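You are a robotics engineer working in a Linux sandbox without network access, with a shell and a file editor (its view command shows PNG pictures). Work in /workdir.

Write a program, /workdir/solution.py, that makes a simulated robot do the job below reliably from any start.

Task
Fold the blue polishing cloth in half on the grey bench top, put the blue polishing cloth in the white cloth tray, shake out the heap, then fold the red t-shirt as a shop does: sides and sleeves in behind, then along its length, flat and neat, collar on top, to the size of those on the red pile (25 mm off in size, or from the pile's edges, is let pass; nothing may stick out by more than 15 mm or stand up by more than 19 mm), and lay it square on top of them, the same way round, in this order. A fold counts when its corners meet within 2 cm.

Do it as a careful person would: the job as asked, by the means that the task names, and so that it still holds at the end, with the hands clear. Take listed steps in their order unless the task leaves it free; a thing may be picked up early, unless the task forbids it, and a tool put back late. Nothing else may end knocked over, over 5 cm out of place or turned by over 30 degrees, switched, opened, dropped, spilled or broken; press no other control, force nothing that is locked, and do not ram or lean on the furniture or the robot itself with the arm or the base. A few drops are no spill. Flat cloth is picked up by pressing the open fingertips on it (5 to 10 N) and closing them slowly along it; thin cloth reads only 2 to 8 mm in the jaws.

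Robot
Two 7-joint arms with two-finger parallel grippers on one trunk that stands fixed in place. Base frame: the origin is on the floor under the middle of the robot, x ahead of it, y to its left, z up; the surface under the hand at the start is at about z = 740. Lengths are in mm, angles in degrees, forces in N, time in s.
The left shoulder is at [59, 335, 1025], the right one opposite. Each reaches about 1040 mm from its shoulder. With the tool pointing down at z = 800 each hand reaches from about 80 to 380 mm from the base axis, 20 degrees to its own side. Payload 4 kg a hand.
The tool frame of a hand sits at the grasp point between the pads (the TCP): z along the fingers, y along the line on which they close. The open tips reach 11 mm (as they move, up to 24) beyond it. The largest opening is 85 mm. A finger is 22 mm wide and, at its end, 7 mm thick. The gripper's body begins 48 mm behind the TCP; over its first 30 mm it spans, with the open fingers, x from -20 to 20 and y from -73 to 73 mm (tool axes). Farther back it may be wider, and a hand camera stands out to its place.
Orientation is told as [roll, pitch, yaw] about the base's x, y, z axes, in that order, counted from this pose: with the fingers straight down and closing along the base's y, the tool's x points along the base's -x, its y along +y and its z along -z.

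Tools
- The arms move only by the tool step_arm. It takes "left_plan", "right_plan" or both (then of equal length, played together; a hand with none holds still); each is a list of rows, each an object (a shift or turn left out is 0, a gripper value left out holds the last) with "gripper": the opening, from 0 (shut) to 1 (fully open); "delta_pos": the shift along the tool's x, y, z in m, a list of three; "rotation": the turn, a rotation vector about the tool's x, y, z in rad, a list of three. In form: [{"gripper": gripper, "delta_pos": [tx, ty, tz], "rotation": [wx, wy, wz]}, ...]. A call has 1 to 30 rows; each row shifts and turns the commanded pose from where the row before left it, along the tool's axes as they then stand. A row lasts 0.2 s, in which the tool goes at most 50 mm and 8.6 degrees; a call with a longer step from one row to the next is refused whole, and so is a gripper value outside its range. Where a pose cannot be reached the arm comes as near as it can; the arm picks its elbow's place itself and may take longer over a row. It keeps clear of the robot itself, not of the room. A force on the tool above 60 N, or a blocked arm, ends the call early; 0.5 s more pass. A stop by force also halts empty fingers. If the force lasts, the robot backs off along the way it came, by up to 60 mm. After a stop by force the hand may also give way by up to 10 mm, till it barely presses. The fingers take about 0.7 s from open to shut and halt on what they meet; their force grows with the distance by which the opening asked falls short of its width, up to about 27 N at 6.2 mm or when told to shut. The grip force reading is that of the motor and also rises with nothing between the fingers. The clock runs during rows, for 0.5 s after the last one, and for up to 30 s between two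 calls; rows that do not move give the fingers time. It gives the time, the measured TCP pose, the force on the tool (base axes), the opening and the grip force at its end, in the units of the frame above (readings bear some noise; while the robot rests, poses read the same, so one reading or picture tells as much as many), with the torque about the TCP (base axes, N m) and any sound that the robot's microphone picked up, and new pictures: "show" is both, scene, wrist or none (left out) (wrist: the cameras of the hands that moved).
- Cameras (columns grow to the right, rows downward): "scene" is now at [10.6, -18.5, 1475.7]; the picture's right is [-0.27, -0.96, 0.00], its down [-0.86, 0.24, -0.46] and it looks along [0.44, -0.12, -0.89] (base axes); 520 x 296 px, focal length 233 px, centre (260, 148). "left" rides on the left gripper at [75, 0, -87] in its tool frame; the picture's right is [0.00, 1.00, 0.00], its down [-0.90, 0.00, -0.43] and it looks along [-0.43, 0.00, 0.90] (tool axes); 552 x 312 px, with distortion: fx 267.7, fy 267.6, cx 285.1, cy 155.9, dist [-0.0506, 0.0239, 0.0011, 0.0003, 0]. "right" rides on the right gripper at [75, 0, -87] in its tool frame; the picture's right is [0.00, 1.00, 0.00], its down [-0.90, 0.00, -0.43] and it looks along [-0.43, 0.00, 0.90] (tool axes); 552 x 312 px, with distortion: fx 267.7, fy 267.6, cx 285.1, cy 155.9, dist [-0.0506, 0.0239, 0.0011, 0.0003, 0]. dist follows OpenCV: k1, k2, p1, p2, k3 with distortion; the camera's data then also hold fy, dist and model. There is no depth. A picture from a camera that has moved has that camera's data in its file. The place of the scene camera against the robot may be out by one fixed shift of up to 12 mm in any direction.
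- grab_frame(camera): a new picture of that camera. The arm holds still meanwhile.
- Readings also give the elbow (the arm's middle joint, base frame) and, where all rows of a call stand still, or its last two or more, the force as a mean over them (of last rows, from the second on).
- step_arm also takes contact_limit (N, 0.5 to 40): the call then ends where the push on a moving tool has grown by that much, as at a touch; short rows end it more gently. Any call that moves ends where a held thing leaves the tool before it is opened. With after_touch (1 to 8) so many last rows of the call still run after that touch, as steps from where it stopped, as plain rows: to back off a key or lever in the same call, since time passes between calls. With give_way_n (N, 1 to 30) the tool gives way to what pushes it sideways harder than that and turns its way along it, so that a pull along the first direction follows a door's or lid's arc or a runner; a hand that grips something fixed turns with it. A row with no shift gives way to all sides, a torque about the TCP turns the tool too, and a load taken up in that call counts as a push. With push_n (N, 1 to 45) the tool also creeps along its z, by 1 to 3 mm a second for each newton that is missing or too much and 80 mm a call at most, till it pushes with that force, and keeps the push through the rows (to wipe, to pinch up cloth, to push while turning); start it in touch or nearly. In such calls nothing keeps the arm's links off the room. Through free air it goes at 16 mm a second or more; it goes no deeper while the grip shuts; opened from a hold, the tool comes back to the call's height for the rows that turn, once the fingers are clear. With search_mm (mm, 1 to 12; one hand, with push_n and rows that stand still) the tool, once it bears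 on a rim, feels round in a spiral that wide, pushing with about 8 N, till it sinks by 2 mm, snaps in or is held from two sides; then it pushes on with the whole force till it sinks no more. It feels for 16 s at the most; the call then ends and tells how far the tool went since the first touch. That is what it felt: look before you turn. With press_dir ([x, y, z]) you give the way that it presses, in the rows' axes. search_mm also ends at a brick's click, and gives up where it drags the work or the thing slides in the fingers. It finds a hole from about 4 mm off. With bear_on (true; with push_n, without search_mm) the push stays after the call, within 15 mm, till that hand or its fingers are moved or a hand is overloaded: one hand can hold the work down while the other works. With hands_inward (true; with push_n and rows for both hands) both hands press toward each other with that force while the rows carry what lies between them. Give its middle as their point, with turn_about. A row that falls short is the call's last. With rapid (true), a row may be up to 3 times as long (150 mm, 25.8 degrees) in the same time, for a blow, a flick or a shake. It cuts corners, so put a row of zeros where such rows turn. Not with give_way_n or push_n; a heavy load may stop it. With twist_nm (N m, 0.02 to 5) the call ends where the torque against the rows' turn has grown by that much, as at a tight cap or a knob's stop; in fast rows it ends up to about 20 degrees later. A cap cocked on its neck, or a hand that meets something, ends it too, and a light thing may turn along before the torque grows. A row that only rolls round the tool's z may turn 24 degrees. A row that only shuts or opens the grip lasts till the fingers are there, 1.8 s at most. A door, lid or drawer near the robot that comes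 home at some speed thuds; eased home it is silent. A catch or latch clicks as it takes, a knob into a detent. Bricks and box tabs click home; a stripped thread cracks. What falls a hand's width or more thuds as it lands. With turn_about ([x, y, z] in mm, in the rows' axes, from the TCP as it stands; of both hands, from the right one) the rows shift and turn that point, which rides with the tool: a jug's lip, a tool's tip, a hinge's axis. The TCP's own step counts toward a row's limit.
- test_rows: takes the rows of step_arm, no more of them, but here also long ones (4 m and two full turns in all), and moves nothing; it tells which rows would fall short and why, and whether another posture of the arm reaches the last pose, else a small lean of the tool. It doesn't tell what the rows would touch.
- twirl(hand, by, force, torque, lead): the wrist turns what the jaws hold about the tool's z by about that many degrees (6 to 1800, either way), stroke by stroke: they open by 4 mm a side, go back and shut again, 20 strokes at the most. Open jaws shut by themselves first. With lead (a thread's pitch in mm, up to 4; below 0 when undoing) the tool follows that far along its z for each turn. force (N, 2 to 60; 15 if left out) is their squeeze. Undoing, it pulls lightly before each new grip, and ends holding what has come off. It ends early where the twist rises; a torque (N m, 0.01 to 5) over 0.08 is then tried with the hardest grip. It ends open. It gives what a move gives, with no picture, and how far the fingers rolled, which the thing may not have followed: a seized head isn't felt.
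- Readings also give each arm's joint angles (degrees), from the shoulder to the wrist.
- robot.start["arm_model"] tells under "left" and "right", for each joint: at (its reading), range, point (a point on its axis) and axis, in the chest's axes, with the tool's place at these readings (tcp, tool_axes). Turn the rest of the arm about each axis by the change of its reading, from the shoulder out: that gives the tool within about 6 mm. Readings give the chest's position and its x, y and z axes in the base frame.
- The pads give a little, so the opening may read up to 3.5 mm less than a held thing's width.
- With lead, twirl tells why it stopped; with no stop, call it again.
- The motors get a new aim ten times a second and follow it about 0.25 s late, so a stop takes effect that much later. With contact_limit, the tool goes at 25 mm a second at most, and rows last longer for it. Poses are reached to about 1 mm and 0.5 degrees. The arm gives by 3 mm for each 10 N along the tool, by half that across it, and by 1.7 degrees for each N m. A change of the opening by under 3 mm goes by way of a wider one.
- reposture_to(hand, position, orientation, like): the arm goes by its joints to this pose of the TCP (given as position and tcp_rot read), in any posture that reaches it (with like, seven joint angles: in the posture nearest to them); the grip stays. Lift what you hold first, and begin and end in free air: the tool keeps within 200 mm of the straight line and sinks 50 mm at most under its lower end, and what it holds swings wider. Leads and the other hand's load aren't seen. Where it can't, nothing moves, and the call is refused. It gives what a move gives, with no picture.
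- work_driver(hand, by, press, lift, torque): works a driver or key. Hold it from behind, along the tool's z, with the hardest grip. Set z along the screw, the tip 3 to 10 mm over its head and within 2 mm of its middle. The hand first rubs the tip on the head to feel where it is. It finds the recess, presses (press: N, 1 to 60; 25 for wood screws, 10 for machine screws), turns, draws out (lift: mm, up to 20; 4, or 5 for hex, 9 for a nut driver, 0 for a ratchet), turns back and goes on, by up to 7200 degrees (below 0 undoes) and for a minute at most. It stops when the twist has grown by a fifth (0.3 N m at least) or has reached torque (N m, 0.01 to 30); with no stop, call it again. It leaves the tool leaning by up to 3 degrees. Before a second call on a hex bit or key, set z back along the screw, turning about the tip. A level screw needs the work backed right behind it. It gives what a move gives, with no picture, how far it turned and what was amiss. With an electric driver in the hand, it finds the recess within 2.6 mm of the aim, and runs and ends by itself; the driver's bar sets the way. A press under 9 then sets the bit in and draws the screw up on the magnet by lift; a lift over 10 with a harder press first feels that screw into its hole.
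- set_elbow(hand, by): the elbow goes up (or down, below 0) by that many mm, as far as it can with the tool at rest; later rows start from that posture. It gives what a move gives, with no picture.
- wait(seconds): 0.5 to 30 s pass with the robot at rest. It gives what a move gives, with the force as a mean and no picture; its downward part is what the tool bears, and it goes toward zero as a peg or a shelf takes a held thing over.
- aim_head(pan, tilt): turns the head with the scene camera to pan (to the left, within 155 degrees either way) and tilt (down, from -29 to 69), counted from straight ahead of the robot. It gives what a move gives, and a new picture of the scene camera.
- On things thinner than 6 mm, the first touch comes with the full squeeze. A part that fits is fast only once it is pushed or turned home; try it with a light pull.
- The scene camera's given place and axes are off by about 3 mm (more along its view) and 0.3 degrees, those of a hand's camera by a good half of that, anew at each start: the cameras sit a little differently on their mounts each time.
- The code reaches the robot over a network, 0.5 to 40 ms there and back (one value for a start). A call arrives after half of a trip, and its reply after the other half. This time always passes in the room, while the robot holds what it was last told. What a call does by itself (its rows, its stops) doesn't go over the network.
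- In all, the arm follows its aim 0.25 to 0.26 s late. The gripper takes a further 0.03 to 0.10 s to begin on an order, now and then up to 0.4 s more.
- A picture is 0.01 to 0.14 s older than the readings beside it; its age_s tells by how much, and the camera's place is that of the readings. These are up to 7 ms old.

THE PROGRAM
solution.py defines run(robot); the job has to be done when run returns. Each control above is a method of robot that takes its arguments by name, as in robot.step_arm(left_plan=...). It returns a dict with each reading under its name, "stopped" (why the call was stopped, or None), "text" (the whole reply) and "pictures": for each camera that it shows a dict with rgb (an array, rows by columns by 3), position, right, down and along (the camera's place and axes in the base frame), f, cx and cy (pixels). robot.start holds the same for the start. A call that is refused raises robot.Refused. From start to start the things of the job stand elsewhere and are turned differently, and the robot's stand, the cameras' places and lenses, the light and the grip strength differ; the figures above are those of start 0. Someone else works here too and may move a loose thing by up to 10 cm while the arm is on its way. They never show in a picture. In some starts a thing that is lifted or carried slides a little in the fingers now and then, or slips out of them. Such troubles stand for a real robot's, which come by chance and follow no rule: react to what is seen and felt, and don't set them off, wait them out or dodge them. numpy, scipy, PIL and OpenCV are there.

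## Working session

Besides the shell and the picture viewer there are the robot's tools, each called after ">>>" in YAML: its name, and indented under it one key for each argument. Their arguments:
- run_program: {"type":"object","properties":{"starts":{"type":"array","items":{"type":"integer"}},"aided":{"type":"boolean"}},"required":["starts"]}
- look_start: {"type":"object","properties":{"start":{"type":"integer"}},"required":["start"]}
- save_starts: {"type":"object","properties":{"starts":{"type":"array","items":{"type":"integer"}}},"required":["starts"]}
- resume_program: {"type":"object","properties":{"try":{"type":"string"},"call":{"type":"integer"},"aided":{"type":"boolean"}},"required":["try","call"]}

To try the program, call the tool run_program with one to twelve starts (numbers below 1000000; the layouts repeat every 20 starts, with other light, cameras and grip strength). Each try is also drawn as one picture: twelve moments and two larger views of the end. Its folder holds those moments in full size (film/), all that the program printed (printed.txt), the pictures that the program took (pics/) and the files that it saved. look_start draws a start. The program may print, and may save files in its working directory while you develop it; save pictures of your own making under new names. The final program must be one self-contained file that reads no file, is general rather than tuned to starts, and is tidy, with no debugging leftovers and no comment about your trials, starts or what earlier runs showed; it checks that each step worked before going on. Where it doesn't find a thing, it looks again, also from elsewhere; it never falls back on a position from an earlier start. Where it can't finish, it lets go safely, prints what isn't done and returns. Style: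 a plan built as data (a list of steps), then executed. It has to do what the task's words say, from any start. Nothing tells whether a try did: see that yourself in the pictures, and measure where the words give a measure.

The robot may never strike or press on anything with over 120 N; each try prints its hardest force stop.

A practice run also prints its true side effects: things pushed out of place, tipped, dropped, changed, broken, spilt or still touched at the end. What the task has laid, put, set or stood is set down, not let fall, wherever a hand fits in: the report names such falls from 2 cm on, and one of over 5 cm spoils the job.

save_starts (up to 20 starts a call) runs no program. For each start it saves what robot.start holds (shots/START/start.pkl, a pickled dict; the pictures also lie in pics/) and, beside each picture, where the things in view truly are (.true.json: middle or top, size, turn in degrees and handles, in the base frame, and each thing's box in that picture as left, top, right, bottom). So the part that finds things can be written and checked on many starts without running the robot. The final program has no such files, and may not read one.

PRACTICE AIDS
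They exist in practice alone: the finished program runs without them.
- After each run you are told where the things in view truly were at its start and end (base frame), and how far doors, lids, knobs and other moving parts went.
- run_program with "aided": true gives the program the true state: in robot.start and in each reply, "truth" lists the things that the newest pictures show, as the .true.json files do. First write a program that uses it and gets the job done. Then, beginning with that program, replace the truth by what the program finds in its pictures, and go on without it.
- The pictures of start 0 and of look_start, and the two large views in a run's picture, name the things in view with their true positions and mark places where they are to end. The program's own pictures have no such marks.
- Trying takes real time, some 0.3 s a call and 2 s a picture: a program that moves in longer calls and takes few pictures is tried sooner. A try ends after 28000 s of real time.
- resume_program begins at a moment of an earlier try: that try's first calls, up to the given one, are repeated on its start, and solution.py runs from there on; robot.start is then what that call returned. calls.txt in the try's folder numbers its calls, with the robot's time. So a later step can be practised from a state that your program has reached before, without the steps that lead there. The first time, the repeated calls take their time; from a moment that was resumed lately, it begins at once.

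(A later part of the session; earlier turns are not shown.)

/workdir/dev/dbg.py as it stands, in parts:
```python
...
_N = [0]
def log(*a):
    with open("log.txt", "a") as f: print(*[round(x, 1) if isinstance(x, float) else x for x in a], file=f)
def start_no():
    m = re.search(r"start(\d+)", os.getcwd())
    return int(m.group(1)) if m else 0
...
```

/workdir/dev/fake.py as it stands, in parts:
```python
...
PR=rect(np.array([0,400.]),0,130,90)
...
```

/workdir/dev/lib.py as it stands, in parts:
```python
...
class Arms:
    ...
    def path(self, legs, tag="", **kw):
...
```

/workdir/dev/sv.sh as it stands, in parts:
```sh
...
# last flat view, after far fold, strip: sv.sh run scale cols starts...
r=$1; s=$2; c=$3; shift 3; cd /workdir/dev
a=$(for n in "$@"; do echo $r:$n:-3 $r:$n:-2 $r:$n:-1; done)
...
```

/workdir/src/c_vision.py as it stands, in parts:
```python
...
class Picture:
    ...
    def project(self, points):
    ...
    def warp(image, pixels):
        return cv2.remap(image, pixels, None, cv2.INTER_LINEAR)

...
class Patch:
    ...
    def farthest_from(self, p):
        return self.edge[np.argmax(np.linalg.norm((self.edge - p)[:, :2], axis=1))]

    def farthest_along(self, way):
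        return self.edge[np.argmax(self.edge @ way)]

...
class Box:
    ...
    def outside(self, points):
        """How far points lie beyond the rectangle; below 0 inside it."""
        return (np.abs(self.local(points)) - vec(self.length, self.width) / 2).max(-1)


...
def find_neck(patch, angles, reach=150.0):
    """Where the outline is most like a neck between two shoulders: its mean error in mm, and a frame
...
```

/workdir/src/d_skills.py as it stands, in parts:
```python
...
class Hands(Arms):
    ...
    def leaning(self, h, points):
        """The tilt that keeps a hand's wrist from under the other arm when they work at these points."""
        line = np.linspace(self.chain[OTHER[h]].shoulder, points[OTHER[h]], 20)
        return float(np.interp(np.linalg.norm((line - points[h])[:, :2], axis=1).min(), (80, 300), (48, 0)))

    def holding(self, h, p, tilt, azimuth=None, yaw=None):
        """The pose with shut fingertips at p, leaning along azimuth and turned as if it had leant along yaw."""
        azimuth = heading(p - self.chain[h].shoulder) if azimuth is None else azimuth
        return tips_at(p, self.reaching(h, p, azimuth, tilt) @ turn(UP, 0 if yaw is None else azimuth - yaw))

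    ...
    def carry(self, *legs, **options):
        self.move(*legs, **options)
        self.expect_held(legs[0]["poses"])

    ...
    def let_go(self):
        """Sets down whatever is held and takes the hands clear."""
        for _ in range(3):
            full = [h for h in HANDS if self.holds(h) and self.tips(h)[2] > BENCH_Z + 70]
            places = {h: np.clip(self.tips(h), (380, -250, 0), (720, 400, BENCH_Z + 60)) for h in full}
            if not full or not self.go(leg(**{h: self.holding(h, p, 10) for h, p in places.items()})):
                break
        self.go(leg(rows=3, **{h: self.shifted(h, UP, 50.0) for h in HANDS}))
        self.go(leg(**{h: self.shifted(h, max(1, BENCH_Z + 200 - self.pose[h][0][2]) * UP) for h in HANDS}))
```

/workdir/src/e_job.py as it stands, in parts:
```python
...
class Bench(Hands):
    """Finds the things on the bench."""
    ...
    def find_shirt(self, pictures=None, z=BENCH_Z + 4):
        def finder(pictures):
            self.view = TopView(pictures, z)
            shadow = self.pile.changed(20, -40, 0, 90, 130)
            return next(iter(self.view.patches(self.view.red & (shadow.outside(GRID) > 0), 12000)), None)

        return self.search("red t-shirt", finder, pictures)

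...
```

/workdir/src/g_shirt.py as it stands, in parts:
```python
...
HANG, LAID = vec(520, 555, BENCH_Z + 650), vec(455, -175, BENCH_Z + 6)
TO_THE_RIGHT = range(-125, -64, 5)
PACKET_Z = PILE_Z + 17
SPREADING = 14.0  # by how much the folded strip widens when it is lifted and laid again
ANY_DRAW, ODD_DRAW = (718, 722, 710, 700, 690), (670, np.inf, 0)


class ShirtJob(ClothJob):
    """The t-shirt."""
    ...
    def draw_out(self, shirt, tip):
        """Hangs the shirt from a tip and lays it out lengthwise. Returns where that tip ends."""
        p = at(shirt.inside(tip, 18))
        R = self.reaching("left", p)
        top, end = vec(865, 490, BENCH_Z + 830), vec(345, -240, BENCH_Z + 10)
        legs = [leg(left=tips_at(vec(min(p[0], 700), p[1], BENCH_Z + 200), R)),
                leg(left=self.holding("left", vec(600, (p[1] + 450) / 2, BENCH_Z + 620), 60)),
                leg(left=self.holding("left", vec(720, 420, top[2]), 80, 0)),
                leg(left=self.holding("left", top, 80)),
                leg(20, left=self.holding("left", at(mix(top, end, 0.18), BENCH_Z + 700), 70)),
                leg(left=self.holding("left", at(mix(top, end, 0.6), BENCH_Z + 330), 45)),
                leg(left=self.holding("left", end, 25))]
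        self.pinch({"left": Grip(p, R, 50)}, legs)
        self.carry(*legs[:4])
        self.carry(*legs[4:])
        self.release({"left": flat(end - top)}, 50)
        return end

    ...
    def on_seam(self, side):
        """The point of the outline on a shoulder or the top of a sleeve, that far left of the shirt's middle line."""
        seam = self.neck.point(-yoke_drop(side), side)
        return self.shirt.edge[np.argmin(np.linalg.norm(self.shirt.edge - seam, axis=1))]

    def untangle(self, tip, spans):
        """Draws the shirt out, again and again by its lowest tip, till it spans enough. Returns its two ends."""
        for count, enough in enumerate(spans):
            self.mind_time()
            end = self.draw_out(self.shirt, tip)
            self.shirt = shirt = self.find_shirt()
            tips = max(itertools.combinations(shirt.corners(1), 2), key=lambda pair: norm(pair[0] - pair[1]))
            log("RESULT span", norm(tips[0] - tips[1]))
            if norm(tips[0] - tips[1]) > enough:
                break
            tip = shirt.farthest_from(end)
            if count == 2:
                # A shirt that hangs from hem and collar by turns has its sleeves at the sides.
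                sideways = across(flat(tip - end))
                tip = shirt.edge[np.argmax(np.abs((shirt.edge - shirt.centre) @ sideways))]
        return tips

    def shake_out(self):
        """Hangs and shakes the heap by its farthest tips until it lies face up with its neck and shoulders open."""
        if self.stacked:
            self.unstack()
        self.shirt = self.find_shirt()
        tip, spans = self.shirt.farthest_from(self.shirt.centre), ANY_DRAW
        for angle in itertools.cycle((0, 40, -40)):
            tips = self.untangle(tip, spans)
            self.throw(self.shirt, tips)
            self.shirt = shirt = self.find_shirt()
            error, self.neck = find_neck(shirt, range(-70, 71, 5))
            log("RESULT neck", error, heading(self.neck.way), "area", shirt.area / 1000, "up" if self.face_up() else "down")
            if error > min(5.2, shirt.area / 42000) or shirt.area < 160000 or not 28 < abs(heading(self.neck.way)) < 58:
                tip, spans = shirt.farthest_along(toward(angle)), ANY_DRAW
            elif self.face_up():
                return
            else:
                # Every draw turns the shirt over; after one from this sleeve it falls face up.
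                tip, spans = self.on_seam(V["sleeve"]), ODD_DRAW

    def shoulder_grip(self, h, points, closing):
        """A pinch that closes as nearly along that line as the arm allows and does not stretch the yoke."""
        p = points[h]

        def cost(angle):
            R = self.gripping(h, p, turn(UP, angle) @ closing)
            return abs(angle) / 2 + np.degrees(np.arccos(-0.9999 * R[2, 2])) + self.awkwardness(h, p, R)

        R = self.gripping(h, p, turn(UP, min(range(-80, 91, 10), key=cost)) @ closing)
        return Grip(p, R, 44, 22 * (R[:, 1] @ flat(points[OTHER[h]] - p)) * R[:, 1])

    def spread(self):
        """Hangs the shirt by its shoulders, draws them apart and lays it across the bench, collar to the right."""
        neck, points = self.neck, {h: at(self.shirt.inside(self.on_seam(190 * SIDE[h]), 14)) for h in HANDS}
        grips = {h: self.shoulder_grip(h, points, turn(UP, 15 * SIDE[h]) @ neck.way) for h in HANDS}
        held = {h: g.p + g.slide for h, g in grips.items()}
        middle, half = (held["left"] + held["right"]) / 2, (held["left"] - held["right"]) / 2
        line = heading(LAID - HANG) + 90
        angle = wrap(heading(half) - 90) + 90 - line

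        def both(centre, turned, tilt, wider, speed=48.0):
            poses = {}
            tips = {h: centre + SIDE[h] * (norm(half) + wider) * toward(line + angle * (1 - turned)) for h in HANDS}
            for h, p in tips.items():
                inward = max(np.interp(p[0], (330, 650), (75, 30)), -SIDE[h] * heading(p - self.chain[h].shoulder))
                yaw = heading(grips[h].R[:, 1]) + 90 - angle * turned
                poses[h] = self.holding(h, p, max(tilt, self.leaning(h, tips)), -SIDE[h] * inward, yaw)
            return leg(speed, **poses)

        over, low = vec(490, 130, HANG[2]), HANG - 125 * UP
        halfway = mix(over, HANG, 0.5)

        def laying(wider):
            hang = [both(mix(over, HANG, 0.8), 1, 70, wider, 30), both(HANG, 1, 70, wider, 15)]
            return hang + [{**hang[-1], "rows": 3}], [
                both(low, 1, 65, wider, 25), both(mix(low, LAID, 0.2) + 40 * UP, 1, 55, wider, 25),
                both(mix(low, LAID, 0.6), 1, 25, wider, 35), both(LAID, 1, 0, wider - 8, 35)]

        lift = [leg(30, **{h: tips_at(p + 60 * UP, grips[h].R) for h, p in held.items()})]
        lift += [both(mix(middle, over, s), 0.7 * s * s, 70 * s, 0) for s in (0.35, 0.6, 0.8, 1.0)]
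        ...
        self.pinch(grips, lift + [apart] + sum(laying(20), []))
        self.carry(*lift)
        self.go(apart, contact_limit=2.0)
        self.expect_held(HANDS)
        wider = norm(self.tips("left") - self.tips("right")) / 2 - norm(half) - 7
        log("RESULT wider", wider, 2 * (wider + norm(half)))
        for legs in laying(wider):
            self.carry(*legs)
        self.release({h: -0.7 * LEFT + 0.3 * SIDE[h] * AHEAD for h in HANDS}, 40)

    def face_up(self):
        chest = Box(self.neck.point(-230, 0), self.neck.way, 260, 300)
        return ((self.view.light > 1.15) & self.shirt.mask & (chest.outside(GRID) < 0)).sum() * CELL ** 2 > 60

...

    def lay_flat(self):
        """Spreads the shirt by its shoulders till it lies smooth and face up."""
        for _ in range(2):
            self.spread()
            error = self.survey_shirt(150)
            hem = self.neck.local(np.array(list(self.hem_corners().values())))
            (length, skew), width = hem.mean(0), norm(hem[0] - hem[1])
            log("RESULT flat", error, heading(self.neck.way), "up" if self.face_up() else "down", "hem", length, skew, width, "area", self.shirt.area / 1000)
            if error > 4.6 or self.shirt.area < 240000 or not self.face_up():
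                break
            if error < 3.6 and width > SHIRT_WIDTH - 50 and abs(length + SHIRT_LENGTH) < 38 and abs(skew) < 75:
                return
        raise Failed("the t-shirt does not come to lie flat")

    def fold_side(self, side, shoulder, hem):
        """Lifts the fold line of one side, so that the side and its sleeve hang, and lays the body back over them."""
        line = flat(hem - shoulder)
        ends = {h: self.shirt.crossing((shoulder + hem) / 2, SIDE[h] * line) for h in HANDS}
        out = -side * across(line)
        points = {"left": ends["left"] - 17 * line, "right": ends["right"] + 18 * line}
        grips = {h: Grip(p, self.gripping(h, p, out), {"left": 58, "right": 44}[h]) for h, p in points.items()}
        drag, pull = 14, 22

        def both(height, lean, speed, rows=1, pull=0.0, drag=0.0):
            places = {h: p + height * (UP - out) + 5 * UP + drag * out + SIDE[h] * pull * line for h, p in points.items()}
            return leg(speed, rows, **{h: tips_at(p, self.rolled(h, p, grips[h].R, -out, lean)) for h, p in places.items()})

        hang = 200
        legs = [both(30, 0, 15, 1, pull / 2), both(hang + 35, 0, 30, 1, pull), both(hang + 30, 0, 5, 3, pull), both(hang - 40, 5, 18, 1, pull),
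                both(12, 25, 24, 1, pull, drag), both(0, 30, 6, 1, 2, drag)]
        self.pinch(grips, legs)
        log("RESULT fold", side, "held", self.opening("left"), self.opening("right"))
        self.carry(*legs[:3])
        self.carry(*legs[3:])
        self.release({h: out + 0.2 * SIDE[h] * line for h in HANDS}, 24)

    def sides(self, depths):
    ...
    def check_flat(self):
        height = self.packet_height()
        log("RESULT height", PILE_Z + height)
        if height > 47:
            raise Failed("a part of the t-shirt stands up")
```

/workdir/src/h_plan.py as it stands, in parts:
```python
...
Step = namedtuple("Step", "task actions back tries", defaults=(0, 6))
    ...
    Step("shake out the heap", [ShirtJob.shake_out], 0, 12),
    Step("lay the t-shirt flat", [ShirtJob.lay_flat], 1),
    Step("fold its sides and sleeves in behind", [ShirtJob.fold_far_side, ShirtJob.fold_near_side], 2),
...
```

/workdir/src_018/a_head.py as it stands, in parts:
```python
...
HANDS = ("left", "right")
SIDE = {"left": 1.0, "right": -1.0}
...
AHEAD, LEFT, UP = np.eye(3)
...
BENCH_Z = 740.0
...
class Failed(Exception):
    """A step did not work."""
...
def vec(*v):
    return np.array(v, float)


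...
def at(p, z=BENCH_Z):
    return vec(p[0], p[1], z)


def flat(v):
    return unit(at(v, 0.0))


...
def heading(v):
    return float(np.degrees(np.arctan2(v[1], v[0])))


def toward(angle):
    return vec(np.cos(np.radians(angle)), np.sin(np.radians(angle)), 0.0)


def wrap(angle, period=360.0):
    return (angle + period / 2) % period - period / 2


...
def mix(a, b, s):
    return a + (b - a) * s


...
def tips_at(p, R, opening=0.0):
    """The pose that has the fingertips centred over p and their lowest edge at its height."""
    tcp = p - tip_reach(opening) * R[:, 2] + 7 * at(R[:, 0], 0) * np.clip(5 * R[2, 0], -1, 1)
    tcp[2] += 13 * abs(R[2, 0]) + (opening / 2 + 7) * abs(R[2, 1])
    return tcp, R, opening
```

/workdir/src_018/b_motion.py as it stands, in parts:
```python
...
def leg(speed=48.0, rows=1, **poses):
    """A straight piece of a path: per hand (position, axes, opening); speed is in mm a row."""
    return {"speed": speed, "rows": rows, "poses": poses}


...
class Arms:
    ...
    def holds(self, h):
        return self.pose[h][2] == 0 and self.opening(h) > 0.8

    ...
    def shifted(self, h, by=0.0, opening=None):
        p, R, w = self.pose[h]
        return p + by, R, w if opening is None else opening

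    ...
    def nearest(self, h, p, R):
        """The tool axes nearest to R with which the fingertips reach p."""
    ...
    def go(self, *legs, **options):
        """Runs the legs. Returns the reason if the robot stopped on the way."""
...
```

```bash
cd /workdir; for f in runs/018_start84 runs/019_start105; do grep -B7 -A1 -E '! stopped.*(left the tool|passed its lim)' $f/log.txt | cut -c1-190; echo; done; ls runs/019_start97 | head -20; tail -5 runs/019_start97/printed.txt; cat dev/dry.sh; cat dev/fake.py
```

```text
[151 1537s t=351.0] pinch/begin 12 | l [690,179,893] F[0.3,1.0,1.3] o85.3 j[16,54,8,48,-7,78,3]
[152 1545s t=352.8] draw_out/pinch 6 | l [689,178,764] F[-0.7,0.0,3.0] o50.3 j[16,62,7,57,-8,62,4]
   T shirt [[668,142,767],[671,203,742],[494,137,754],[451,-265,741]] neck [303,-167,745] top 789.0 open 0.4
[153 1553s t=353.5] pinch/press 1 | l [690,178,764] F[0.0,0.0,5.3] o51.1 j[16,62,7,57,-8,62,4]
[154 1578s t=356.4] pinch/stroke 11 | l [690,176,767] F[-1.2,-0.6,7.5] o6.3 j[16,62,7,56,-8,62,4]
   T shirt [[670,143,765],[671,189,741],[493,137,754],[451,-265,741]] neck [303,-167,745] top 790.0 open 0.4
[155 1646s t=361.4] draw_out/carry 28 | l [667,394,1536] F[0.0,-0.1,-0.4] o0.0 j[5,7,22,50,-23,51,17] 
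    ! stopped in row 23 (left hand): the held thing left the tool; the commanded pose is now the measured one
   T shirt [[833,331,742],[870,364,742],[625,296,741],[558,430,741]] neck [799,360,742] top 855.0 open 0.2
--
[204 2368s t=474.2] draw_out/pinch 6 | l [774,214,765] F[-1.0,0.2,3.5] o50.3 j[12,70,11,38,-11,67,4]
[205 2375s t=474.9] pinch/press 1 | l [774,214,765] F[-1.0,-0.4,5.3] o50.3 j[12,70,11,39,-11,67,4]
[206 2415s t=477.9] pinch/stroke 11 | l [773,213,768] F[-0.9,-0.8,6.8] o3.6 j[12,70,10,38,-11,67,4]
   T shirt [[663,235,756],[753,216,746],[654,164,777],[456,-165,741]] neck [475,-154,768] top 792.0 open 0.3
[207 2485s t=484.1] draw_out/carry 27 | l [854,435,1577] F[0.8,0.1,-1.5] o3.6 j[0,30,20,40,-46,10,34]
   T shirt [[900,387,1299],[877,437,1560],[851,420,1000],[894,430,908]] neck [917,505,852] top 1600.0 open 0.1
[208 2546s t=489.6] draw_out/carry 30 | l [524,-19,1050] F[-0.5,0.1,-0.7] o3.2 j[53,14,19,107,-15,18,14] 
    ! stopped in row 26 (left hand): the force on the tool passed its limit at 60 N (the readings are from after the stop); the commanded pose is now the measured one
   T shirt [[608,20,764],[523,-19,1018],[608,215,741],[734,302,741]] neck [749,406,745] top 1048.0 open 0.3

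   T shirt [[729,264,746],[594,241,771],[350,-255,761],[750,298,744]] neck [558,9,749] top 804.0 open 0.3
[130 738s t=332.2] draw_out/pinch 2 | l [553,222,768] F[-0.4,-1.2,9.0] o50.9 j[13,46,2,95,-3,39,3]
   T shirt [[729,264,746],[591,240,767],[350,-255,761],[750,298,744]] neck [558,9,749] top 803.0 open 0.3
[131 743s t=332.9] pinch/press 1 | l [553,222,768] F[-0.6,-0.8,8.4] o50.9 j[13,46,2,95,-4,39,3]
[132 771s t=335.9] pinch/stroke 11 | l [553,221,772] F[-2.3,-3.0,10.8] o8.9 j[13,45,2,95,-3,40,3]
   T shirt [[730,264,746],[581,240,766],[348,-243,761],[751,299,745]] neck [560,12,749] top 803.0 open 0.3
[133 828s t=340.6] draw_out/carry 27 | l [655,394,1522] F[0.4,-0.4,-0.7] o0.0 j[3,5,18,53,-19,51,15] 
    ! stopped in row 21 (left hand): the held thing left the tool; the commanded pose is now the measured one
   T shirt [[539,304,742],[449,344,772],[673,455,743],[712,473,741]] neck [666,408,742] top 869.0 open 0.1

calls.txt
film
film.png
log.txt
pics
printed.txt
solution.py
v005_pile.jpg
v007_pile.jpg
v011_cloth.jpg
v011_tray.jpg
v014_cloth.jpg
v016_cloth.jpg
v018_cloth.jpg
v032_cloth.jpg
v035_tray.jpg
v045_tray.jpg
v048_cloth.jpg
v061_cloth.jpg
v061_tray.jpg
Could not shake out the heap: the red t-shirt is not to be seen.
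Could not shake out the heap: the red t-shirt is not to be seen.
Could not shake out the heap: the red t-shirt is not to be seen.
Could not shake out the heap: the red t-shirt is not to be seen.
Not done: shake out the heap; lay the t-shirt flat; fold its sides and sleeves in behind; see that it is as wide as the pile; fold it along its length and lay it on the pile; 
#!/bin/bash
# usage: dry.sh exp starts...
cd /workdir; e=$1; shift
cat src/*.py dev/dbg.py dev/$e.py > solution.py
printf '%s\n' "$@" | OMP_NUM_THREADS=1 xargs -P2 -I{} sh -c 'python dev/fake.py {} 2>&1 | tail -8'
for n in "$@"; do echo "== $n: $(grep '^\[' /tmp/fake_start$n/log.txt | tail -1 | cut -c1-22) repost $(grep -c reposture /tmp/fake_start$n/log.txt)"; grep -v '! FAST 1[3-6]' /tmp/fake_start$n/log.txt | grep -B1 -E '! |FAILED|plan cost|NOTHING' | grep -v '^--' | sed 's/ F\[[^]]*\]//g; s/ o[0-9.]* / /g; s/ [0-9]*s t=[0-9.]*//' | cut -c1-170 | head -${LINES_MAX:-14}; done
"""Kinematic stand-in for the robot with flat drawn pictures, for dry runs."""
import pickle, json, numpy as np, cv2, traceback
from scipy.spatial.transform import Rotation as Rot
_h=[(225,0),(228,390),(280,365),(360,495),(210,587),(140,614),(86,633),(68,645),(48,632),(25,624)]
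T=np.array([(-225,0)]+_h+[(-x,y) for x,y in _h[:0:-1]],float)
def rect(c,a,l,w):
    u=np.array([np.cos(np.radians(a)),np.sin(np.radians(a))]); v=np.array([-u[1],u[0]])
    return np.array([c[:2]+u*l/2*i+v*w/2*j for i,j in((1,1),(1,-1),(-1,-1),(-1,1))])
def place(P,a,b,A,B,side):
    u=(b-a)/np.linalg.norm(b-a); U=(B-A)/np.linalg.norm(B-A)
    v=np.array([-u[1],u[0]]); v*=np.sign((T.mean(0)-a)@v); W=np.array([-U[1],U[0]]); W*=np.sign(W@side)
    return (A+B)/2+np.outer((P-(a+b)/2)@u,U)+np.outer((P-(a+b)/2)@v,W)
PR=rect(np.array([0,400.]),0,130,90)
class Fake:
    class Refused(Exception): pass
    def __init__(self, S, n=0):
        self.S=S; self.n=n
        self.start=pickle.load(open(f'/workdir/shots/{n}/start.pkl','rb'))
        self.c={h:S.Chain(self.start,h) for h in S.HANDS}
        self.q={h:self.c[h].q0.copy() for h in S.HANDS}
        self.cmd={h:self.c[h].forward(self.q[h])[:2] for h in S.HANDS}
        self.o={h:85.0 for h in S.HANDS}; self.t=0; self.pics=self.start['pictures']
        tr=[t for t in json.load(open(f'/workdir/shots/{n}/pics/000_scene.true.json'))['things'] if 'tray' in t['name'] and 'centre' in t][0]
        pc,pa=[((441,-568),-12),((487,-525),12),((434,-590),-13),((441,-611),3),((514,-534),-12),((456,-587),-5),((500,-600),10),((491,-575),18),((460,-609),8),((474,-542),-22),((405,-578),0),((483,-555),-12)][n%12]; pc=np.array(pc,float)
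        self.P=dict(tray=rect(np.array(tr['centre']),tr['yaw'],304,184),pile=rect(pc,pa,330,280),pp=rect(pc-90*S.toward(pa)[:2],pa,80,120),
            blue=np.array([(594,419),(589,169),(842,162),(846,412)],float),shirt=np.array([(370,-60),(600,-120),(500,-250),(380,-280)],float))
        self.throws=0
    def released(self,hands):
        S=self.S; names=[f.name for f in traceback.extract_stack()]
        tip={h:(self.cmd[h][0]+24*self.cmd[h][1][:,2])[:2] for h in S.HANDS}; L,R=tip['left'],tip['right']; X=np.array([1.,0])
        a=S.heading(L-R)-90
        if 'let_go' in names: return
        if 'halve' in names or 'stow_cloth' in names: self.P['blue']=rect((L+R)/2+50*S.toward(a)[:2],a,125,250)
        elif 'slide_tray' in names:
            y=self.cmd['right'][1][:2,1]; y=y*np.sign(y[1]); self.P['tray']=rect(R+157*y,S.heading(y),304,184)
            if 'fetch_tray' not in names: self.P['blue']=rect(R+157*y,S.heading(y),250,125)
        elif 'draw_out' in names: self.P['shirt']=L+np.array([(0,-15),(260,300),(330,670),(80,400)]); self.P.pop('print',0)
        elif 'throw' in names:
            s=1 if self.n%2 else -1; self.throws+=1; self.up=(self.n//2+self.throws)%2
            P=np.array([(228,390)]+_h[2:]+[(-x,y) for x,y in _h[:0:-1]]+[(-225,0)],float)
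            args=(T[0],T[4],*((L,R) if s>0 else (R,L)),X); k=np.array([-1,1]); m=(L+R)*(1,0)
            f=lambda Q:place(Q,*args) if place(P,*args)[:,0].mean()>L[0] else place(Q,*args)*k+m
            self.P['shirt']=f(P); self.first=True
            if self.up: self.P['print']=f(PR)
        elif 'spread' in names:
            if not self.first: self.up=1
            self.first=False; self.o0=(L+R)/2+(0,575); self.Q=T.copy()
            self.P['shirt']=self.o0+T*(1,-1); self.P.pop('print',0)
            if self.up: self.P['print']=self.o0+PR*(1,-1)
        elif 'fold_side' in names:
            s=np.sign(L[0]-self.o0[0]); self.Q[:,0]=s*np.minimum(s*self.Q[:,0],140); self.P['shirt']=self.o0+self.Q*(1,-1)
        elif 'stack' in names: self.P.pop('shirt',0); self.P.pop('print',0)
        elif hasattr(S,'fake_released'): S.fake_released(self,names,L,R)
    def reply(self,text=''):
        r=dict(self.start); r['text']=text or 't:'; r['t']=round(self.t,1); r['pictures']={}
        for h in self.S.HANDS:
            p,R,_,_=self.c[h].forward(self.q[h])
            r[h+'_position']=p.round(1).tolist(); r[h+'_tcp_rot']=Rot.from_matrix(R@self.S.FINGERS_DOWN).as_euler('xyz',degrees=True).tolist()
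            r[h+'_joint angles']=np.degrees(self.q[h]).tolist(); r[h+'_opening']=round(max(3.0,self.o[h]),1)
            d=self.S.tips_at(self.S.at(p),R,self.o[h])[0][2]-p[2]
            r[h+'_wrist_force']=[0,0,max(0,(d+3)*1.4)]
        return r
    def step_arm(self,left_plan=None,right_plan=None,rapid=False,**k):
        text=[]; plans={h:p for h,p in (('left',left_plan),('right',right_plan)) if p}
        n=max(map(len,plans.values())); worst={h:0 for h in plans}; gap=1e9; fast=0
        for i in range(n):
            opening=[h for h in plans if self.o[h]==0 and plans[h][i]['gripper']>0]
            if opening: self.released(opening)
            for h,plan in plans.items():
                row=plan[i]; p,R=self.cmd[h]
                assert np.linalg.norm(row['delta_pos'])<=0.05*(3 if rapid else 1)+1e-9 and np.degrees(np.linalg.norm(row['rotation']))<=8.6*(3 if rapid else 1)
                self.cmd[h]=(p+R@np.array(row['delta_pos'])*1000,R@Rot.from_rotvec(row['rotation']).as_matrix())
                q=self.q[h]; self.q[h],m=self.c[h].follow(self.q[h],*self.cmd[h],10); worst[h]=max(worst[h],m); self.o[h]=row['gripper']*85
                fast=max(fast,np.degrees(np.abs(q-self.q[h]).max()))
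            a,b=(self.c[h].spheres(self.q[h]) for h in self.S.HANDS); Rr=self.S.Chain.RADII
            gap=min(gap,(np.linalg.norm(a[:,None]-b,axis=-1)-Rr[:,None]-Rr).min())
        text=[f'MISS {h} {m:.0f}' for h,m in worst.items() if m>3]+([f'GAP {gap:.0f}'] if gap<25 else [])+([f'FAST {fast:.0f}'] if fast>13 else [])
        self.t+=n*.2+.5
        return self.reply('\n'.join(text))
    def reposture_to(self,hand,position,orientation,like):
        self.t+=np.abs(np.degrees(self.q[hand])-like).max()/20
        self.q[hand]=np.radians(like); self.cmd[hand]=self.c[hand].forward(self.q[hand])[:2]
        return self.reply()
    def aim_head(self,**k): return self.reply()
    def grab_frame(self,camera):
        d=dict(self.pics[camera]); d['dist']=None
        if camera!='scene':
            p,R=self.c[camera].forward(self.q[camera])[:2]
            d.update(position=p+R@[75,0,-87],right=R@[0,1,0],down=R@[-.9026,0,-.4305],along=R@[-.4305,0,.9026])
        tex=np.full((1200,1800,3),130,np.uint8)
        for k,c in dict(tray=(220,220,220),pile=(120,45,42),pp=(220,210,190),blue=(70,120,160),shirt=(120,45,42),print=(220,210,190)).items():
            if k in self.P: cv2.fillPoly(tex,[np.round(self.P[k][:,::-1]+(1000,0)).astype(np.int32)],c)
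        K=np.array([[d['f'],0,d['cx']],[0,d['f'],d['cy']],[0,0,1]]); A=np.array([d['right'],d['down'],d['along']])
        H=K@A@np.c_[[0,1,0],[1,0,0],np.array([0,-1000,743])-d['position']]
        d['rgb']=cv2.warpPerspective(tex,H,d['rgb'].shape[1::-1],borderValue=(130,130,130))
        T4=self.P['tray']; rim=np.c_[rect(T4.mean(0),self.S.heading(T4[0]-T4[3]),318,198),[765]*4]; q=(rim-d['position'])@(K@A).T
        if q[:,2].min()>20: cv2.polylines(d['rgb'],[np.round(q[:,:2]/q[:,2:]).astype(np.int32)],True,(120,120,120),5); cv2.polylines(d['rgb'],[np.round(q[:,:2]/q[:,2:]).astype(np.int32)],True,(220,220,220),1)
        return {'pictures':{camera:d},'text':'','stopped':None}
    def wait(self,seconds): self.t+=seconds; return self.reply()
if __name__=='__main__':
    import sys,os,importlib.util,shutil
    n=int(sys.argv[1]); d=f'/tmp/fake_start{n}'; shutil.rmtree(d,ignore_errors=True); os.makedirs(d); os.chdir(d)
    sp=importlib.util.spec_from_file_location('S','/workdir/solution.py'); S=importlib.util.module_from_spec(sp); sp.loader.exec_module(S)
    S.run(Fake(S,n%20))
```

```bash
cd /workdir; cp -r src src_019; cat dev/ed.py; cat > /tmp/p.py <<'E'
import sys; sys.path.insert(0,'/workdir/dev')
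def sub(f,a,b):
    f='/workdir/'+f; s=open(f).read(); assert s.count(a)==1,(s.count(a),a); open(f,'w').write(s.replace(a,b))
g='src/g_shirt.py'
sub(g,'''TO_THE_RIGHT = range(-125, -64, 5)
''','''TURNING_OVER = vec(465, -190, BENCH_Z + 650), vec(495, 150, BENCH_Z + 6)
TO_THE_RIGHT, TO_THE_LEFT = range(-125, -64, 5), range(55, 116, 5)
''')
sub(g,'''ANY_DRAW, ODD_DRAW = (718, 722, 710, 700, 690), (670, np.inf, 0)
''','')
sub(g,'''        top, end = vec(865, 490, BENCH_Z + 830), vec(345, -240, BENCH_Z + 10)
''','''        top, end = vec(820, 415, BENCH_Z + 830), vec(325, -280, BENCH_Z + 10)
        end[1] += max(0, 100 - self.pile.outside(end))
''')
sub(g,'vec(600, (p[1] + 450) / 2, BENCH_Z + 620)','vec(600, (p[1] + 300) / 2, BENCH_Z + 620)')
sub(g,'vec(720, 420, top[2])','vec(690, 320, top[2])')
sub(g,'mix(top, end, 0.18)','mix(top, end, 0.13)')
sub(g,'''        self.carry(*legs[:4])
        self.carry(*legs[4:])
''','''        self.carry(*legs[:3])
        self.carry(*legs[3:5])
        self.carry(*legs[5:])
''')
sub(g,'def untangle(self, tip, spans):','def untangle(self, tip):')
sub(g,'in enumerate(spans):','in enumerate((718, 722, 710, 700, 690)):')
sub(g,'until it lies face up with its neck','until it lies with its neck')
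sub(g,'''        tip, spans = self.shirt.farthest_from(self.shirt.centre), ANY_DRAW
        for angle in itertools.cycle((0, 40, -40)):
            tips = self.untangle(tip, spans)
''','''        tip = self.shirt.farthest_from(self.shirt.centre)
        for angle in itertools.cycle((95, 0, 95, -40)):
            tips = self.untangle(tip)
''')
s=open('/workdir/'+g).read()
a=s.index('            if error > min(5.2'); b=s.index('    def shoulder_grip')
sub(g,s[a:b],'''            slant = heading(self.neck.way)
            if error < min(5.2, shirt.area / 42000) and shirt.area > 160000 and 28 < abs(slant) < 58:
                return
            tip = shirt.farthest_along(toward(np.sign(slant) * angle))

''')
sub(g,'''    def spread(self):
        """Hangs the shirt by its shoulders, draws them apart and lays it across the bench, collar to the right."""
''','''    def spread(self, hang, laid):
        """Hangs the shirt by its shoulders, draws them apart and lays it across the bench, from hang to laid."""
''')
sub(g,'''        line = heading(LAID - HANG) + 90
''','''        way = flat(laid - hang)
        line = wrap(heading(way) + 90, 180)
''')
sub(g,'''        over, low = vec(490, 130, HANG[2]), HANG - 125 * UP
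        halfway = mix(over, HANG, 0.5)
''','''        over, low = vec(490, 130, hang[2]), at(hang, BENCH_Z + min(525, 0.9 * way @ (laid - hang)))
        halfway = mix(over, hang, 0.5)
''')
sub(g,'''            hang = [both(mix(over, HANG, 0.8), 1, 70, wider, 30), both(HANG, 1, 70, wider, 15)]
            return hang + [{**hang[-1], "rows": 3}], [
                both(low, 1, 65, wider, 25), both(mix(low, LAID, 0.2) + 40 * UP, 1, 55, wider, 25),
                both(mix(low, LAID, 0.6), 1, 25, wider, 35), both(LAID, 1, 0, wider - 8, 35)]
''','''            out = [both(mix(over, hang, 0.8), 1, 70, wider, 30), both(hang, 1, 70, wider, 15)]
            return out + [{**out[-1], "rows": 3}], [
                both(low, 1, 65, wider, 25), both(mix(low, laid, 0.2) + 40 * UP, 1, 55, wider, 25),
                both(mix(low, laid, 0.6), 1, 25, wider, 35), both(laid, 1, 0, wider - 8, 35)]
''')
sub(g,'{h: -0.7 * LEFT + 0.3 * SIDE[h] * AHEAD','{h: 0.7 * way + 0.3 * SIDE[h] * AHEAD')
sub(g,'''    def lay_flat(self):
        """Spreads the shirt by its shoulders till it lies smooth and face up."""
        for _ in range(2):
            self.spread()
''','''    def turn_face_up(self):
        """A shirt that lies face down is laid the other way, so that the hands can change shoulders."""
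        if not self.face_up():
            self.spread(*TURNING_OVER)
            self.shirt = self.find_shirt()
            error, self.neck = find_neck(self.shirt, TO_THE_LEFT)
            log("RESULT turned", error, heading(self.neck.way), self.face_up(), self.shirt.area / 1000)
            if error > 5.2 or not self.face_up():
                raise Failed("the t-shirt does not come to lie face up")

    def lay_flat(self):
        """Spreads the shirt by its shoulders till it lies smooth, with its collar to the right."""
        for _ in range(2):
            self.spread(HANG, LAID)
''')
sub(g,'on a shoulder or the top of a sleeve, that far','on a shoulder, that far')
sub(g,'if height > 47:','if height > 44:')
sub('src/h_plan.py','Step("lay the t-shirt flat", [ShirtJob.lay_flat], 1),','Step("lay the t-shirt flat and face up", [ShirtJob.turn_face_up, ShirtJob.lay_flat], 1, 10),')
d='src/d_skills.py'
s=open('/workdir/'+d).read()
a=s.index('        """Sets down whatever'); b=s.index('        self.go(leg(rows=3, **{h: self.shifted(h, UP, 50.0)')
sub(d,s[a:b],'''        """Sets down whatever is held, well inside the bench's edges, and takes the hands clear."""
        for _ in range(3):
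            shut = [h for h in HANDS if self.pose[h][2] == 0]
            if not any(self.holds(h) and self.tips(h)[2] > BENCH_Z + 70 for h in shut):
                break
            middle = np.mean([self.tips(h) for h in shut], 0)
            shift = at(np.clip(middle[:2], (420, -150), (700, 150)) - middle[:2], 0)
            places = {h: self.tips(h) + shift * (h in shut) for h in HANDS}
            inward = {h: tips_at(places[h], self.nearest(h, places[h], self.pose[h][1])) for h in shut}
            down = {h: self.holding(h, np.minimum(places[h], (760, 320, BENCH_Z + 60)), self.leaning(h, places))
                    for h in shut}
            if not self.go(leg(**inward), leg(**down)):
                break
''')
f='dev/fake.py'
sub(f,'''            if not self.first: self.up=1
''','''            if 'turn_face_up' in names:
                o=(L+R)/2-(0,575); self.P['shirt']=o+np.maximum(T,(-999,230)); self.P['print']=o+PR; self.first=False; return
            if not self.first: self.up=1
''')
E
python /tmp/p.py
cat > dev/e14.py <<'E'

_v = start_no() % 12

def log_side(j, picture):
    a, z = np.meshgrid(np.arange(-200, 200, 400 / 350), np.arange(865, 770, -.5))
    P = j.pile.centre * (1, 1, 0) + a[..., None] * j.pile.way + z[..., None] * UP
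    im = np.clip(picture.warp(picture.colour, picture.project(P)) * 120, 0, 255).astype(np.uint8)[..., ::-1].copy()
    im[10::20, ::6] = (0, 255, 0)
    cv2.imwrite(f"side{_N[0]}.jpg", im, [1, 97])

LIMIT = 4500
Bench.time_left = lambda j: 9999 if time.time() - _T0 < LIMIT else -1
E
LINES_MAX=10 dev/dry.sh e14 0 1 2 3
```

```text
def sub(f,a,b,n=1):
    s=open(f).read(); assert a in s,(f,a); open(f,'w').write(s.replace(a,b,n))
def between(f,a,b,new):
    s=open(f).read(); i=s.index(a); j=s.index(b,i+1) if b else len(s); open(f,'w').write(s[:i]+new+s[j:])
Could not shake out the heap: the red t-shirt is not to be seen.
Could not shake out the heap: the red t-shirt is not to be seen.
Could not shake out the heap: the red t-shirt is not to be seen.
Could not shake out the heap: the red t-shirt is not to be seen.
Could not shake out the heap: the red t-shirt is not to be seen.
Could not shake out the heap: the red t-shirt is not to be seen.
Could not shake out the heap: the red t-shirt is not to be seen.
Not done: shake out the heap; lay the t-shirt flat and face up; fold its sides and sleeves in behind; see that it is as wide as the pile; fold it along its length and lay it on the pile; pat it flat and see that it lies neat and square
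Could not shake out the heap: the red t-shirt is not to be seen.
Could not shake out the heap: the red t-shirt is not to be seen.
Could not shake out the heap: the red t-shirt is not to be seen.
Could not shake out the heap: the red t-shirt is not to be seen.
Could not shake out the heap: the red t-shirt is not to be seen.
Could not shake out the heap: the red t-shirt is not to be seen.
Could not shake out the heap: the red t-shirt is not to be seen.
Not done: shake out the heap; lay the t-shirt flat and face up; fold its sides and sleeves in behind; see that it is as wide as the pile; fold it along its length and lay it on the pile; pat it flat and see that it lies neat and square
Could not shake out the heap: the red t-shirt is not to be seen.
Could not shake out the heap: the red t-shirt is not to be seen.
Could not shake out the heap: the red t-shirt is not to be seen.
Could not shake out the heap: the red t-shirt is not to be seen.
Could not shake out the heap: the red t-shirt is not to be seen.
Could not shake out the heap: the red t-shirt is not to be seen.
Could not shake out the heap: the red t-shirt is not to be seen.
Not done: shake out the heap; lay the t-shirt flat and face up; fold its sides and sleeves in behind; see that it is as wide as the pile; fold it along its length and lay it on the pile; pat it flat and see that it lies neat and square
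Could not shake out the heap: the red t-shirt is not to be seen.
Could not shake out the heap: the red t-shirt is not to be seen.
Could not shake out the heap: the red t-shirt is not to be seen.
Could not shake out the heap: the red t-shirt is not to be seen.
Could not shake out the heap: the red t-shirt is not to be seen.
Could not shake out the heap: the red t-shirt is not to be seen.
Could not shake out the heap: the red t-shirt is not to be seen.
Not done: shake out the heap; lay the t-shirt flat and face up; fold its sides and sleeves in behind; see that it is as wide as the pile; fold it along its length and lay it on the pile; pat it flat and see that it lies neat and square
== 0: [384 32s t=593.6] atte repost 18
[118] spread/carry 30 | l [691,179,1043] j[-26,42,-65,79,43,50,-51] | r [272,197,1043] j[35,16,-36,110,12,12,-146] 
    ! MISS right 4
RESULT packet off [ 5. -4.  4. -4.] size [-9. -8.] out 0.9 neck 6.5 [166.  28.] top None
RESULT FAILED check_square the t-shirt does not lie neat and square on the pile
[193] overview/begin 1 | l [502,468,1176] j[-44,30,-13,54,-28,109,106] | r [500,-325,1172] j[-34,19,-15,72,-32,95,98]
   see v196_shirt NOTHING
[197] close_up/begin 10 | l [502,468,1176] j[-44,30,-13,54,-28,109,106] | r [532,-520,1254] j[-25,19,3,47,-9,99,25]
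   see v200_shirt NOTHING
[201] close_up/begin 14 | l [566,200,1256] j[13,23,-8,40,9,102,-17] | r [500,-325,1172] j[-34,19,-16,72,-32,95,98]
   see v204_shirt NOTHING
== 1: [388 31s t=630.8] atte repost 21
[60] stow_cloth/release 15 | l [421,317,937] j[68,7,73,131,-17,29,-73] | r [418,122,938] j[63,33,-4,90,39,51,1] 
    ! FAST 20
[124] spread/carry 30 | l [702,275,1124] j[-43,36,-67,78,25,44,0] | r [276,290,1119] j[41,22,-38,91,27,24,-110] 
    ! MISS right 5
RESULT packet off [ 5. -4.  4. -4.] size [-9. -8.] out 0.7 neck 6.6 [165. -29.] top None
RESULT FAILED check_square the t-shirt does not lie neat and square on the pile
[197] overview/begin 1 | l [502,468,1176] j[-44,30,-13,54,-28,109,106] | r [500,-325,1172] j[-34,19,-15,72,-32,95,98]
   see v200_shirt NOTHING
[201] close_up/begin 10 | l [502,468,1176] j[-44,30,-13,54,-28,109,106] | r [546,-520,1256] j[-24,23,4,40,-9,103,24]
   see v204_shirt NOTHING
== 2: [407 34s t=666.9] atte repost 19
[62] stow_cloth/release 15 | l [421,317,937] j[68,7,73,131,-17,29,-73] | r [418,122,937] j[63,33,-5,90,39,51,0] 
    ! FAST 19
[144] spread/carry 30 | l [701,228,1084] j[-36,62,-104,79,77,72,120] | r [274,241,1079] j[41,17,-32,101,14,17,-90] 
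    ! MISS right 6
RESULT packet off [ 5. -4.  4. -4.] size [-9. -8.] out 0.6 neck 6.6 [165.  31.] top None
RESULT FAILED check_square the t-shirt does not lie neat and square on the pile
[216] overview/begin 11 | l [502,468,1177] j[-44,30,-13,54,-28,109,105] | r [500,-325,1172] j[-37,20,-20,72,-30,94,97]
   see v219_shirt NOTHING
[220] close_up/begin 10 | l [502,468,1177] j[-44,30,-13,54,-28,109,105] | r [532,-520,1254] j[-28,19,-2,46,-7,99,24]
   see v223_shirt NOTHING
== 3: [400 34s t=631.8] atte repost 18
[135] spread/carry 30 | l [704,278,1124] j[-42,64,-111,78,78,73,125] | r [278,289,1120] j[39,23,-41,91,30,24,-104] 
    ! MISS right 5
STEP smooth_packet 178
   plan cost parts 11.8 37.9 gap 184.1 0 36 shelf (-59, 6) (-169, 35)
[181] pat/begin 1 | l [502,467,1176] j[-64,56,-103,53,-150,-108,65] | r [304,-530,963] j[-79,11,-46,115,9,58,32]
   plan cost 49.7
RESULT packet off [ 6. -5.  5. -4.] size [-10.  -8.] out 0.7 neck 6.7 [165. -26.] top None
RESULT FAILED check_square the t-shirt does not lie neat and square on the pile
[209] overview/begin 1 | l [502,468,1176] j[-44,30,-13,54,-28,109,106] | r [500,-325,1172] j[-34,19,-15,72,-32,95,98]
   see v212_shirt NOTHING
```

```bash
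cd /workdir; for n in 2 3; do sed -n '/STEP shake_out/,/STEP fold_far/p' /tmp/fake_start$n/log.txt | grep -E 'draw_out/carry|spread|reposture|RESULT|STEP|!' | head -34 | sed 's/ F\[[^]]*\]//g; s/ o[0-9.]* / /g; s/ [0-9]*s t=/ /' | cut -c1-160; done
```

```text
STEP shake_out 78
[79 175.4] begin/reposture reposture_to | r [500,-325,1172] j[-34,19,-15,72,-32,95,98]
[89 190.9] draw_out/carry 25 | l [668,320,1587] j[13,8,17,43,-5,49,1]
[90 194.0] draw_out/carry 13 | l [735,325,1460] j[11,14,16,52,-9,45,5]
[91 198.9] draw_out/carry 22 | l [324,-277,777] j[63,50,-5,88,13,17,-11]
RESULT span 747.0
[97 211.3] begin/reposture reposture_to | l [647,365,891] j[-4,45,-2,67,1,67,-1]
[98 216.1] begin/reposture reposture_to | r [339,-279,891] j[12,11,2,129,-1,41,1]
RESULT width 794.0
RESULT neck 1.1 40.1 area 226.3 down
STEP turn_face_up 114
[116 248.0] begin/reposture reposture_to | r [753,88,886] j[23,62,-1,43,-27,52,55]
[118 250.0] spread/pinch 4 | l [528,402,776] j[-13,43,-6,100,7,37,38] | r [764,112,780] j[24,73,-2,39,-28,46,57]
[119 251.1] spread/pinch 3 | l [528,402,762] j[-13,44,-6,101,7,36,38] | r [764,112,765] j[24,74,-2,39,-28,45,57]
[122 260.6] spread/carry 30 | l [632,63,1410] j[-19,9,-48,71,1,34,125] | r [302,-56,1410] j[36,-22,19,92,-52,69,-65]
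[123 262.1] spread/carry 5 | l [636,11,1411] j[-4,12,-43,66,19,35,115] | r [293,-74,1411] j[35,-23,21,92,-52,72,-70]
[124 265.4] turn_face_up/spread 14 | l [675,17,1411] j[-2,17,-42,60,20,37,118] | r [254,-80,1411] j[33,-28,17,95,-50,72,-74]
RESULT wider 33.0 417.3
[125 268.5] spread/carry 13 | l [660,-190,1410] j[28,34,-38,34,35,46,116] | r [248,-190,1412] j[35,-31,35,92,-49,88,-81]
[126 275.0] spread/carry 30 | l [690,33,865] j[7,55,-38,68,39,50,121] | r [274,57,866] j[59,22,8,136,-122,19,-3]
[127 276.7] spread/carry 6 | l [695,132,770] j[5,69,-37,49,37,71,136] | r [288,156,773] j[71,50,19,132,-153,53,18]
[128 279.0] spread/release 9 | l [704,150,930] j[4,59,-40,40,34,86,141] | r [282,174,940] j[66,22,8,125,-133,19,-1]
RESULT turned 1.1 90.2 True 209.9
STEP lay_flat 132
[134 291.3] begin/reposture reposture_to | r [654,161,890] j[47,62,0,38,22,65,121]
[136 293.3] spread/pinch 4 | l [310,159,776] j[15,34,-25,132,40,21,-90] | r [675,159,779] j[46,71,1,39,23,56,118]
[137 294.2] spread/pinch 2 | l [309,159,762] j[18,36,-22,133,43,18,-93] | r [676,160,766] j[46,72,1,39,23,55,118]
[140 303.7] spread/carry 30 | l [537,298,1361] j[-72,49,-131,78,44,66,58] | r [418,-41,1365] j[5,-9,-3,86,-53,67,61]
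[141 307.4] spread/carry 16 | l [668,401,1410] j[-57,55,-131,57,64,70,127] | r [328,278,1409] j[33,13,-37,65,-5,35,-53]
[142 310.7] lay_flat/spread 14 | l [707,410,1410] j[-51,55,-128,48,66,71,133] | r [289,268,1409] j[35,9,-36,69,-4,34,-57]
RESULT wider 33.0 433.3
[143 315.6] spread/carry 22 | l [718,551,1408] j[-54,62,-137,35,64,73,171] | r [302,558,1378] j[77,72,18,20,-14,-49,-91]
[144 322.1] spread/carry 30 | l [701,228,1084] j[-36,62,-104,79,77,72,120] | r [274,241,1079] j[41,17,-32,101,14,17,-90] 
    ! MISS right 6
STEP shake_out 70
[71 120.6] begin/reposture reposture_to | r [500,-325,1172] j[-34,19,-15,72,-32,95,98]
[81 136.1] draw_out/carry 25 | l [668,320,1587] j[13,8,17,43,-4,49,1]
[82 139.2] draw_out/carry 13 | l [735,325,1460] j[11,14,16,52,-9,45,5]
[83 144.1] draw_out/carry 22 | l [324,-276,777] j[63,50,-5,88,13,17,-11]
RESULT span 744.3
[89 156.5] begin/reposture reposture_to | l [647,365,891] j[-4,45,-2,67,1,67,-1]
[90 161.3] begin/reposture reposture_to | r [340,-277,891] j[12,11,2,128,-1,41,1]
RESULT width 794.0
RESULT neck 1.0 -40.5 area 226.5 down
STEP turn_face_up 106
[108 197.3] begin/reposture reposture_to | r [526,-209,891] j[14,32,0,93,0,55,20]
[110 199.3] spread/pinch 4 | l [763,69,779] j[34,70,20,40,0,61,-63] | r [526,-209,776] j[14,43,0,99,0,38,20]
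[111 200.4] spread/pinch 3 | l [763,69,765] j[34,71,20,41,0,59,-63] | r [526,-209,762] j[14,45,0,99,0,36,20]
[114 209.9] spread/carry 30 | l [644,-17,1412] j[22,12,-11,63,5,35,-21] | r [290,-53,1405] j[2,-20,2,93,-66,82,-19]
[115 213.2] turn_face_up/spread 14 | l [683,-17,1412] j[21,17,-11,56,5,37,-19] | r [250,-53,1405] j[2,-25,1,96,-65,83,-22]
RESULT wider 33.0 430.6
[116 216.1] spread/carry 12 | l [666,-193,1411] j[37,31,-11,36,10,41,-26] | r [243,-192,1405] j[4,-23,29,93,-63,106,-17]
[117 222.6] spread/carry 30 | l [698,72,826] j[15,56,-15,60,14,54,-11] | r [275,94,823] j[17,49,-55,135,-39,-35,-24]
[118 223.7] spread/carry 3 | l [702,132,770] j[12,66,-14,47,14,68,-5] | r [283,152,768] j[21,68,-54,130,-23,-51,-27]
[119 226.0] spread/release 9 | l [711,149,929] j[11,56,-15,40,13,82,-2] | r [277,170,942] j[19,34,-58,124,-55,-21,-17]
[121 234.7] begin/reposture reposture_to | r [500,-325,1172] j[-34,19,-15,72,-32,95,98]
RESULT turned 1.1 90.2 True 210.0
STEP lay_flat 125
[127 241.4] spread/pinch 4 | l [310,157,776] j[15,34,-27,132,42,22,-92] | r [675,157,779] j[43,71,-12,39,37,57,113]
[128 242.3] spread/pinch 2 | l [309,157,762] j[17,36,-23,133,45,19,-95] | r [676,158,766] j[43,72,-12,39,37,57,113]
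[131 251.8] spread/carry 30 | l [537,298,1361] j[-70,50,-133,78,47,68,55] | r [418,-41,1364] j[-17,-9,-20,86,-58,71,63]
[132 255.9] spread/carry 18 | l [668,401,1410] j[-56,55,-133,57,67,71,127] | r [327,278,1409] j[25,15,-50,65,5,35,-60]
[133 259.2] lay_flat/spread 14 | l [707,410,1410] j[-50,55,-130,48,68,72,132] | r [289,268,1409] j[25,11,-50,69,4,34,-63]
RESULT wider 33.0 433.4
[134 264.3] spread/carry 23 | l [719,551,1409] j[-54,63,-139,35,67,73,170] | r [302,558,1378] j[79,72,31,21,-23,-49,-94]
[135 270.8] spread/carry 30 | l [704,278,1124] j[-42,64,-111,78,78,73,125] | r [278,289,1120] j[39,23,-41,91,30,24,-104] 
    ! MISS right 5
[136 274.9] spread/carry 18 | l [663,-187,773] j[25,85,-82,39,89,70,105] | r [248,-155,770] j[27,33,-24,137,45,21,-101]
```

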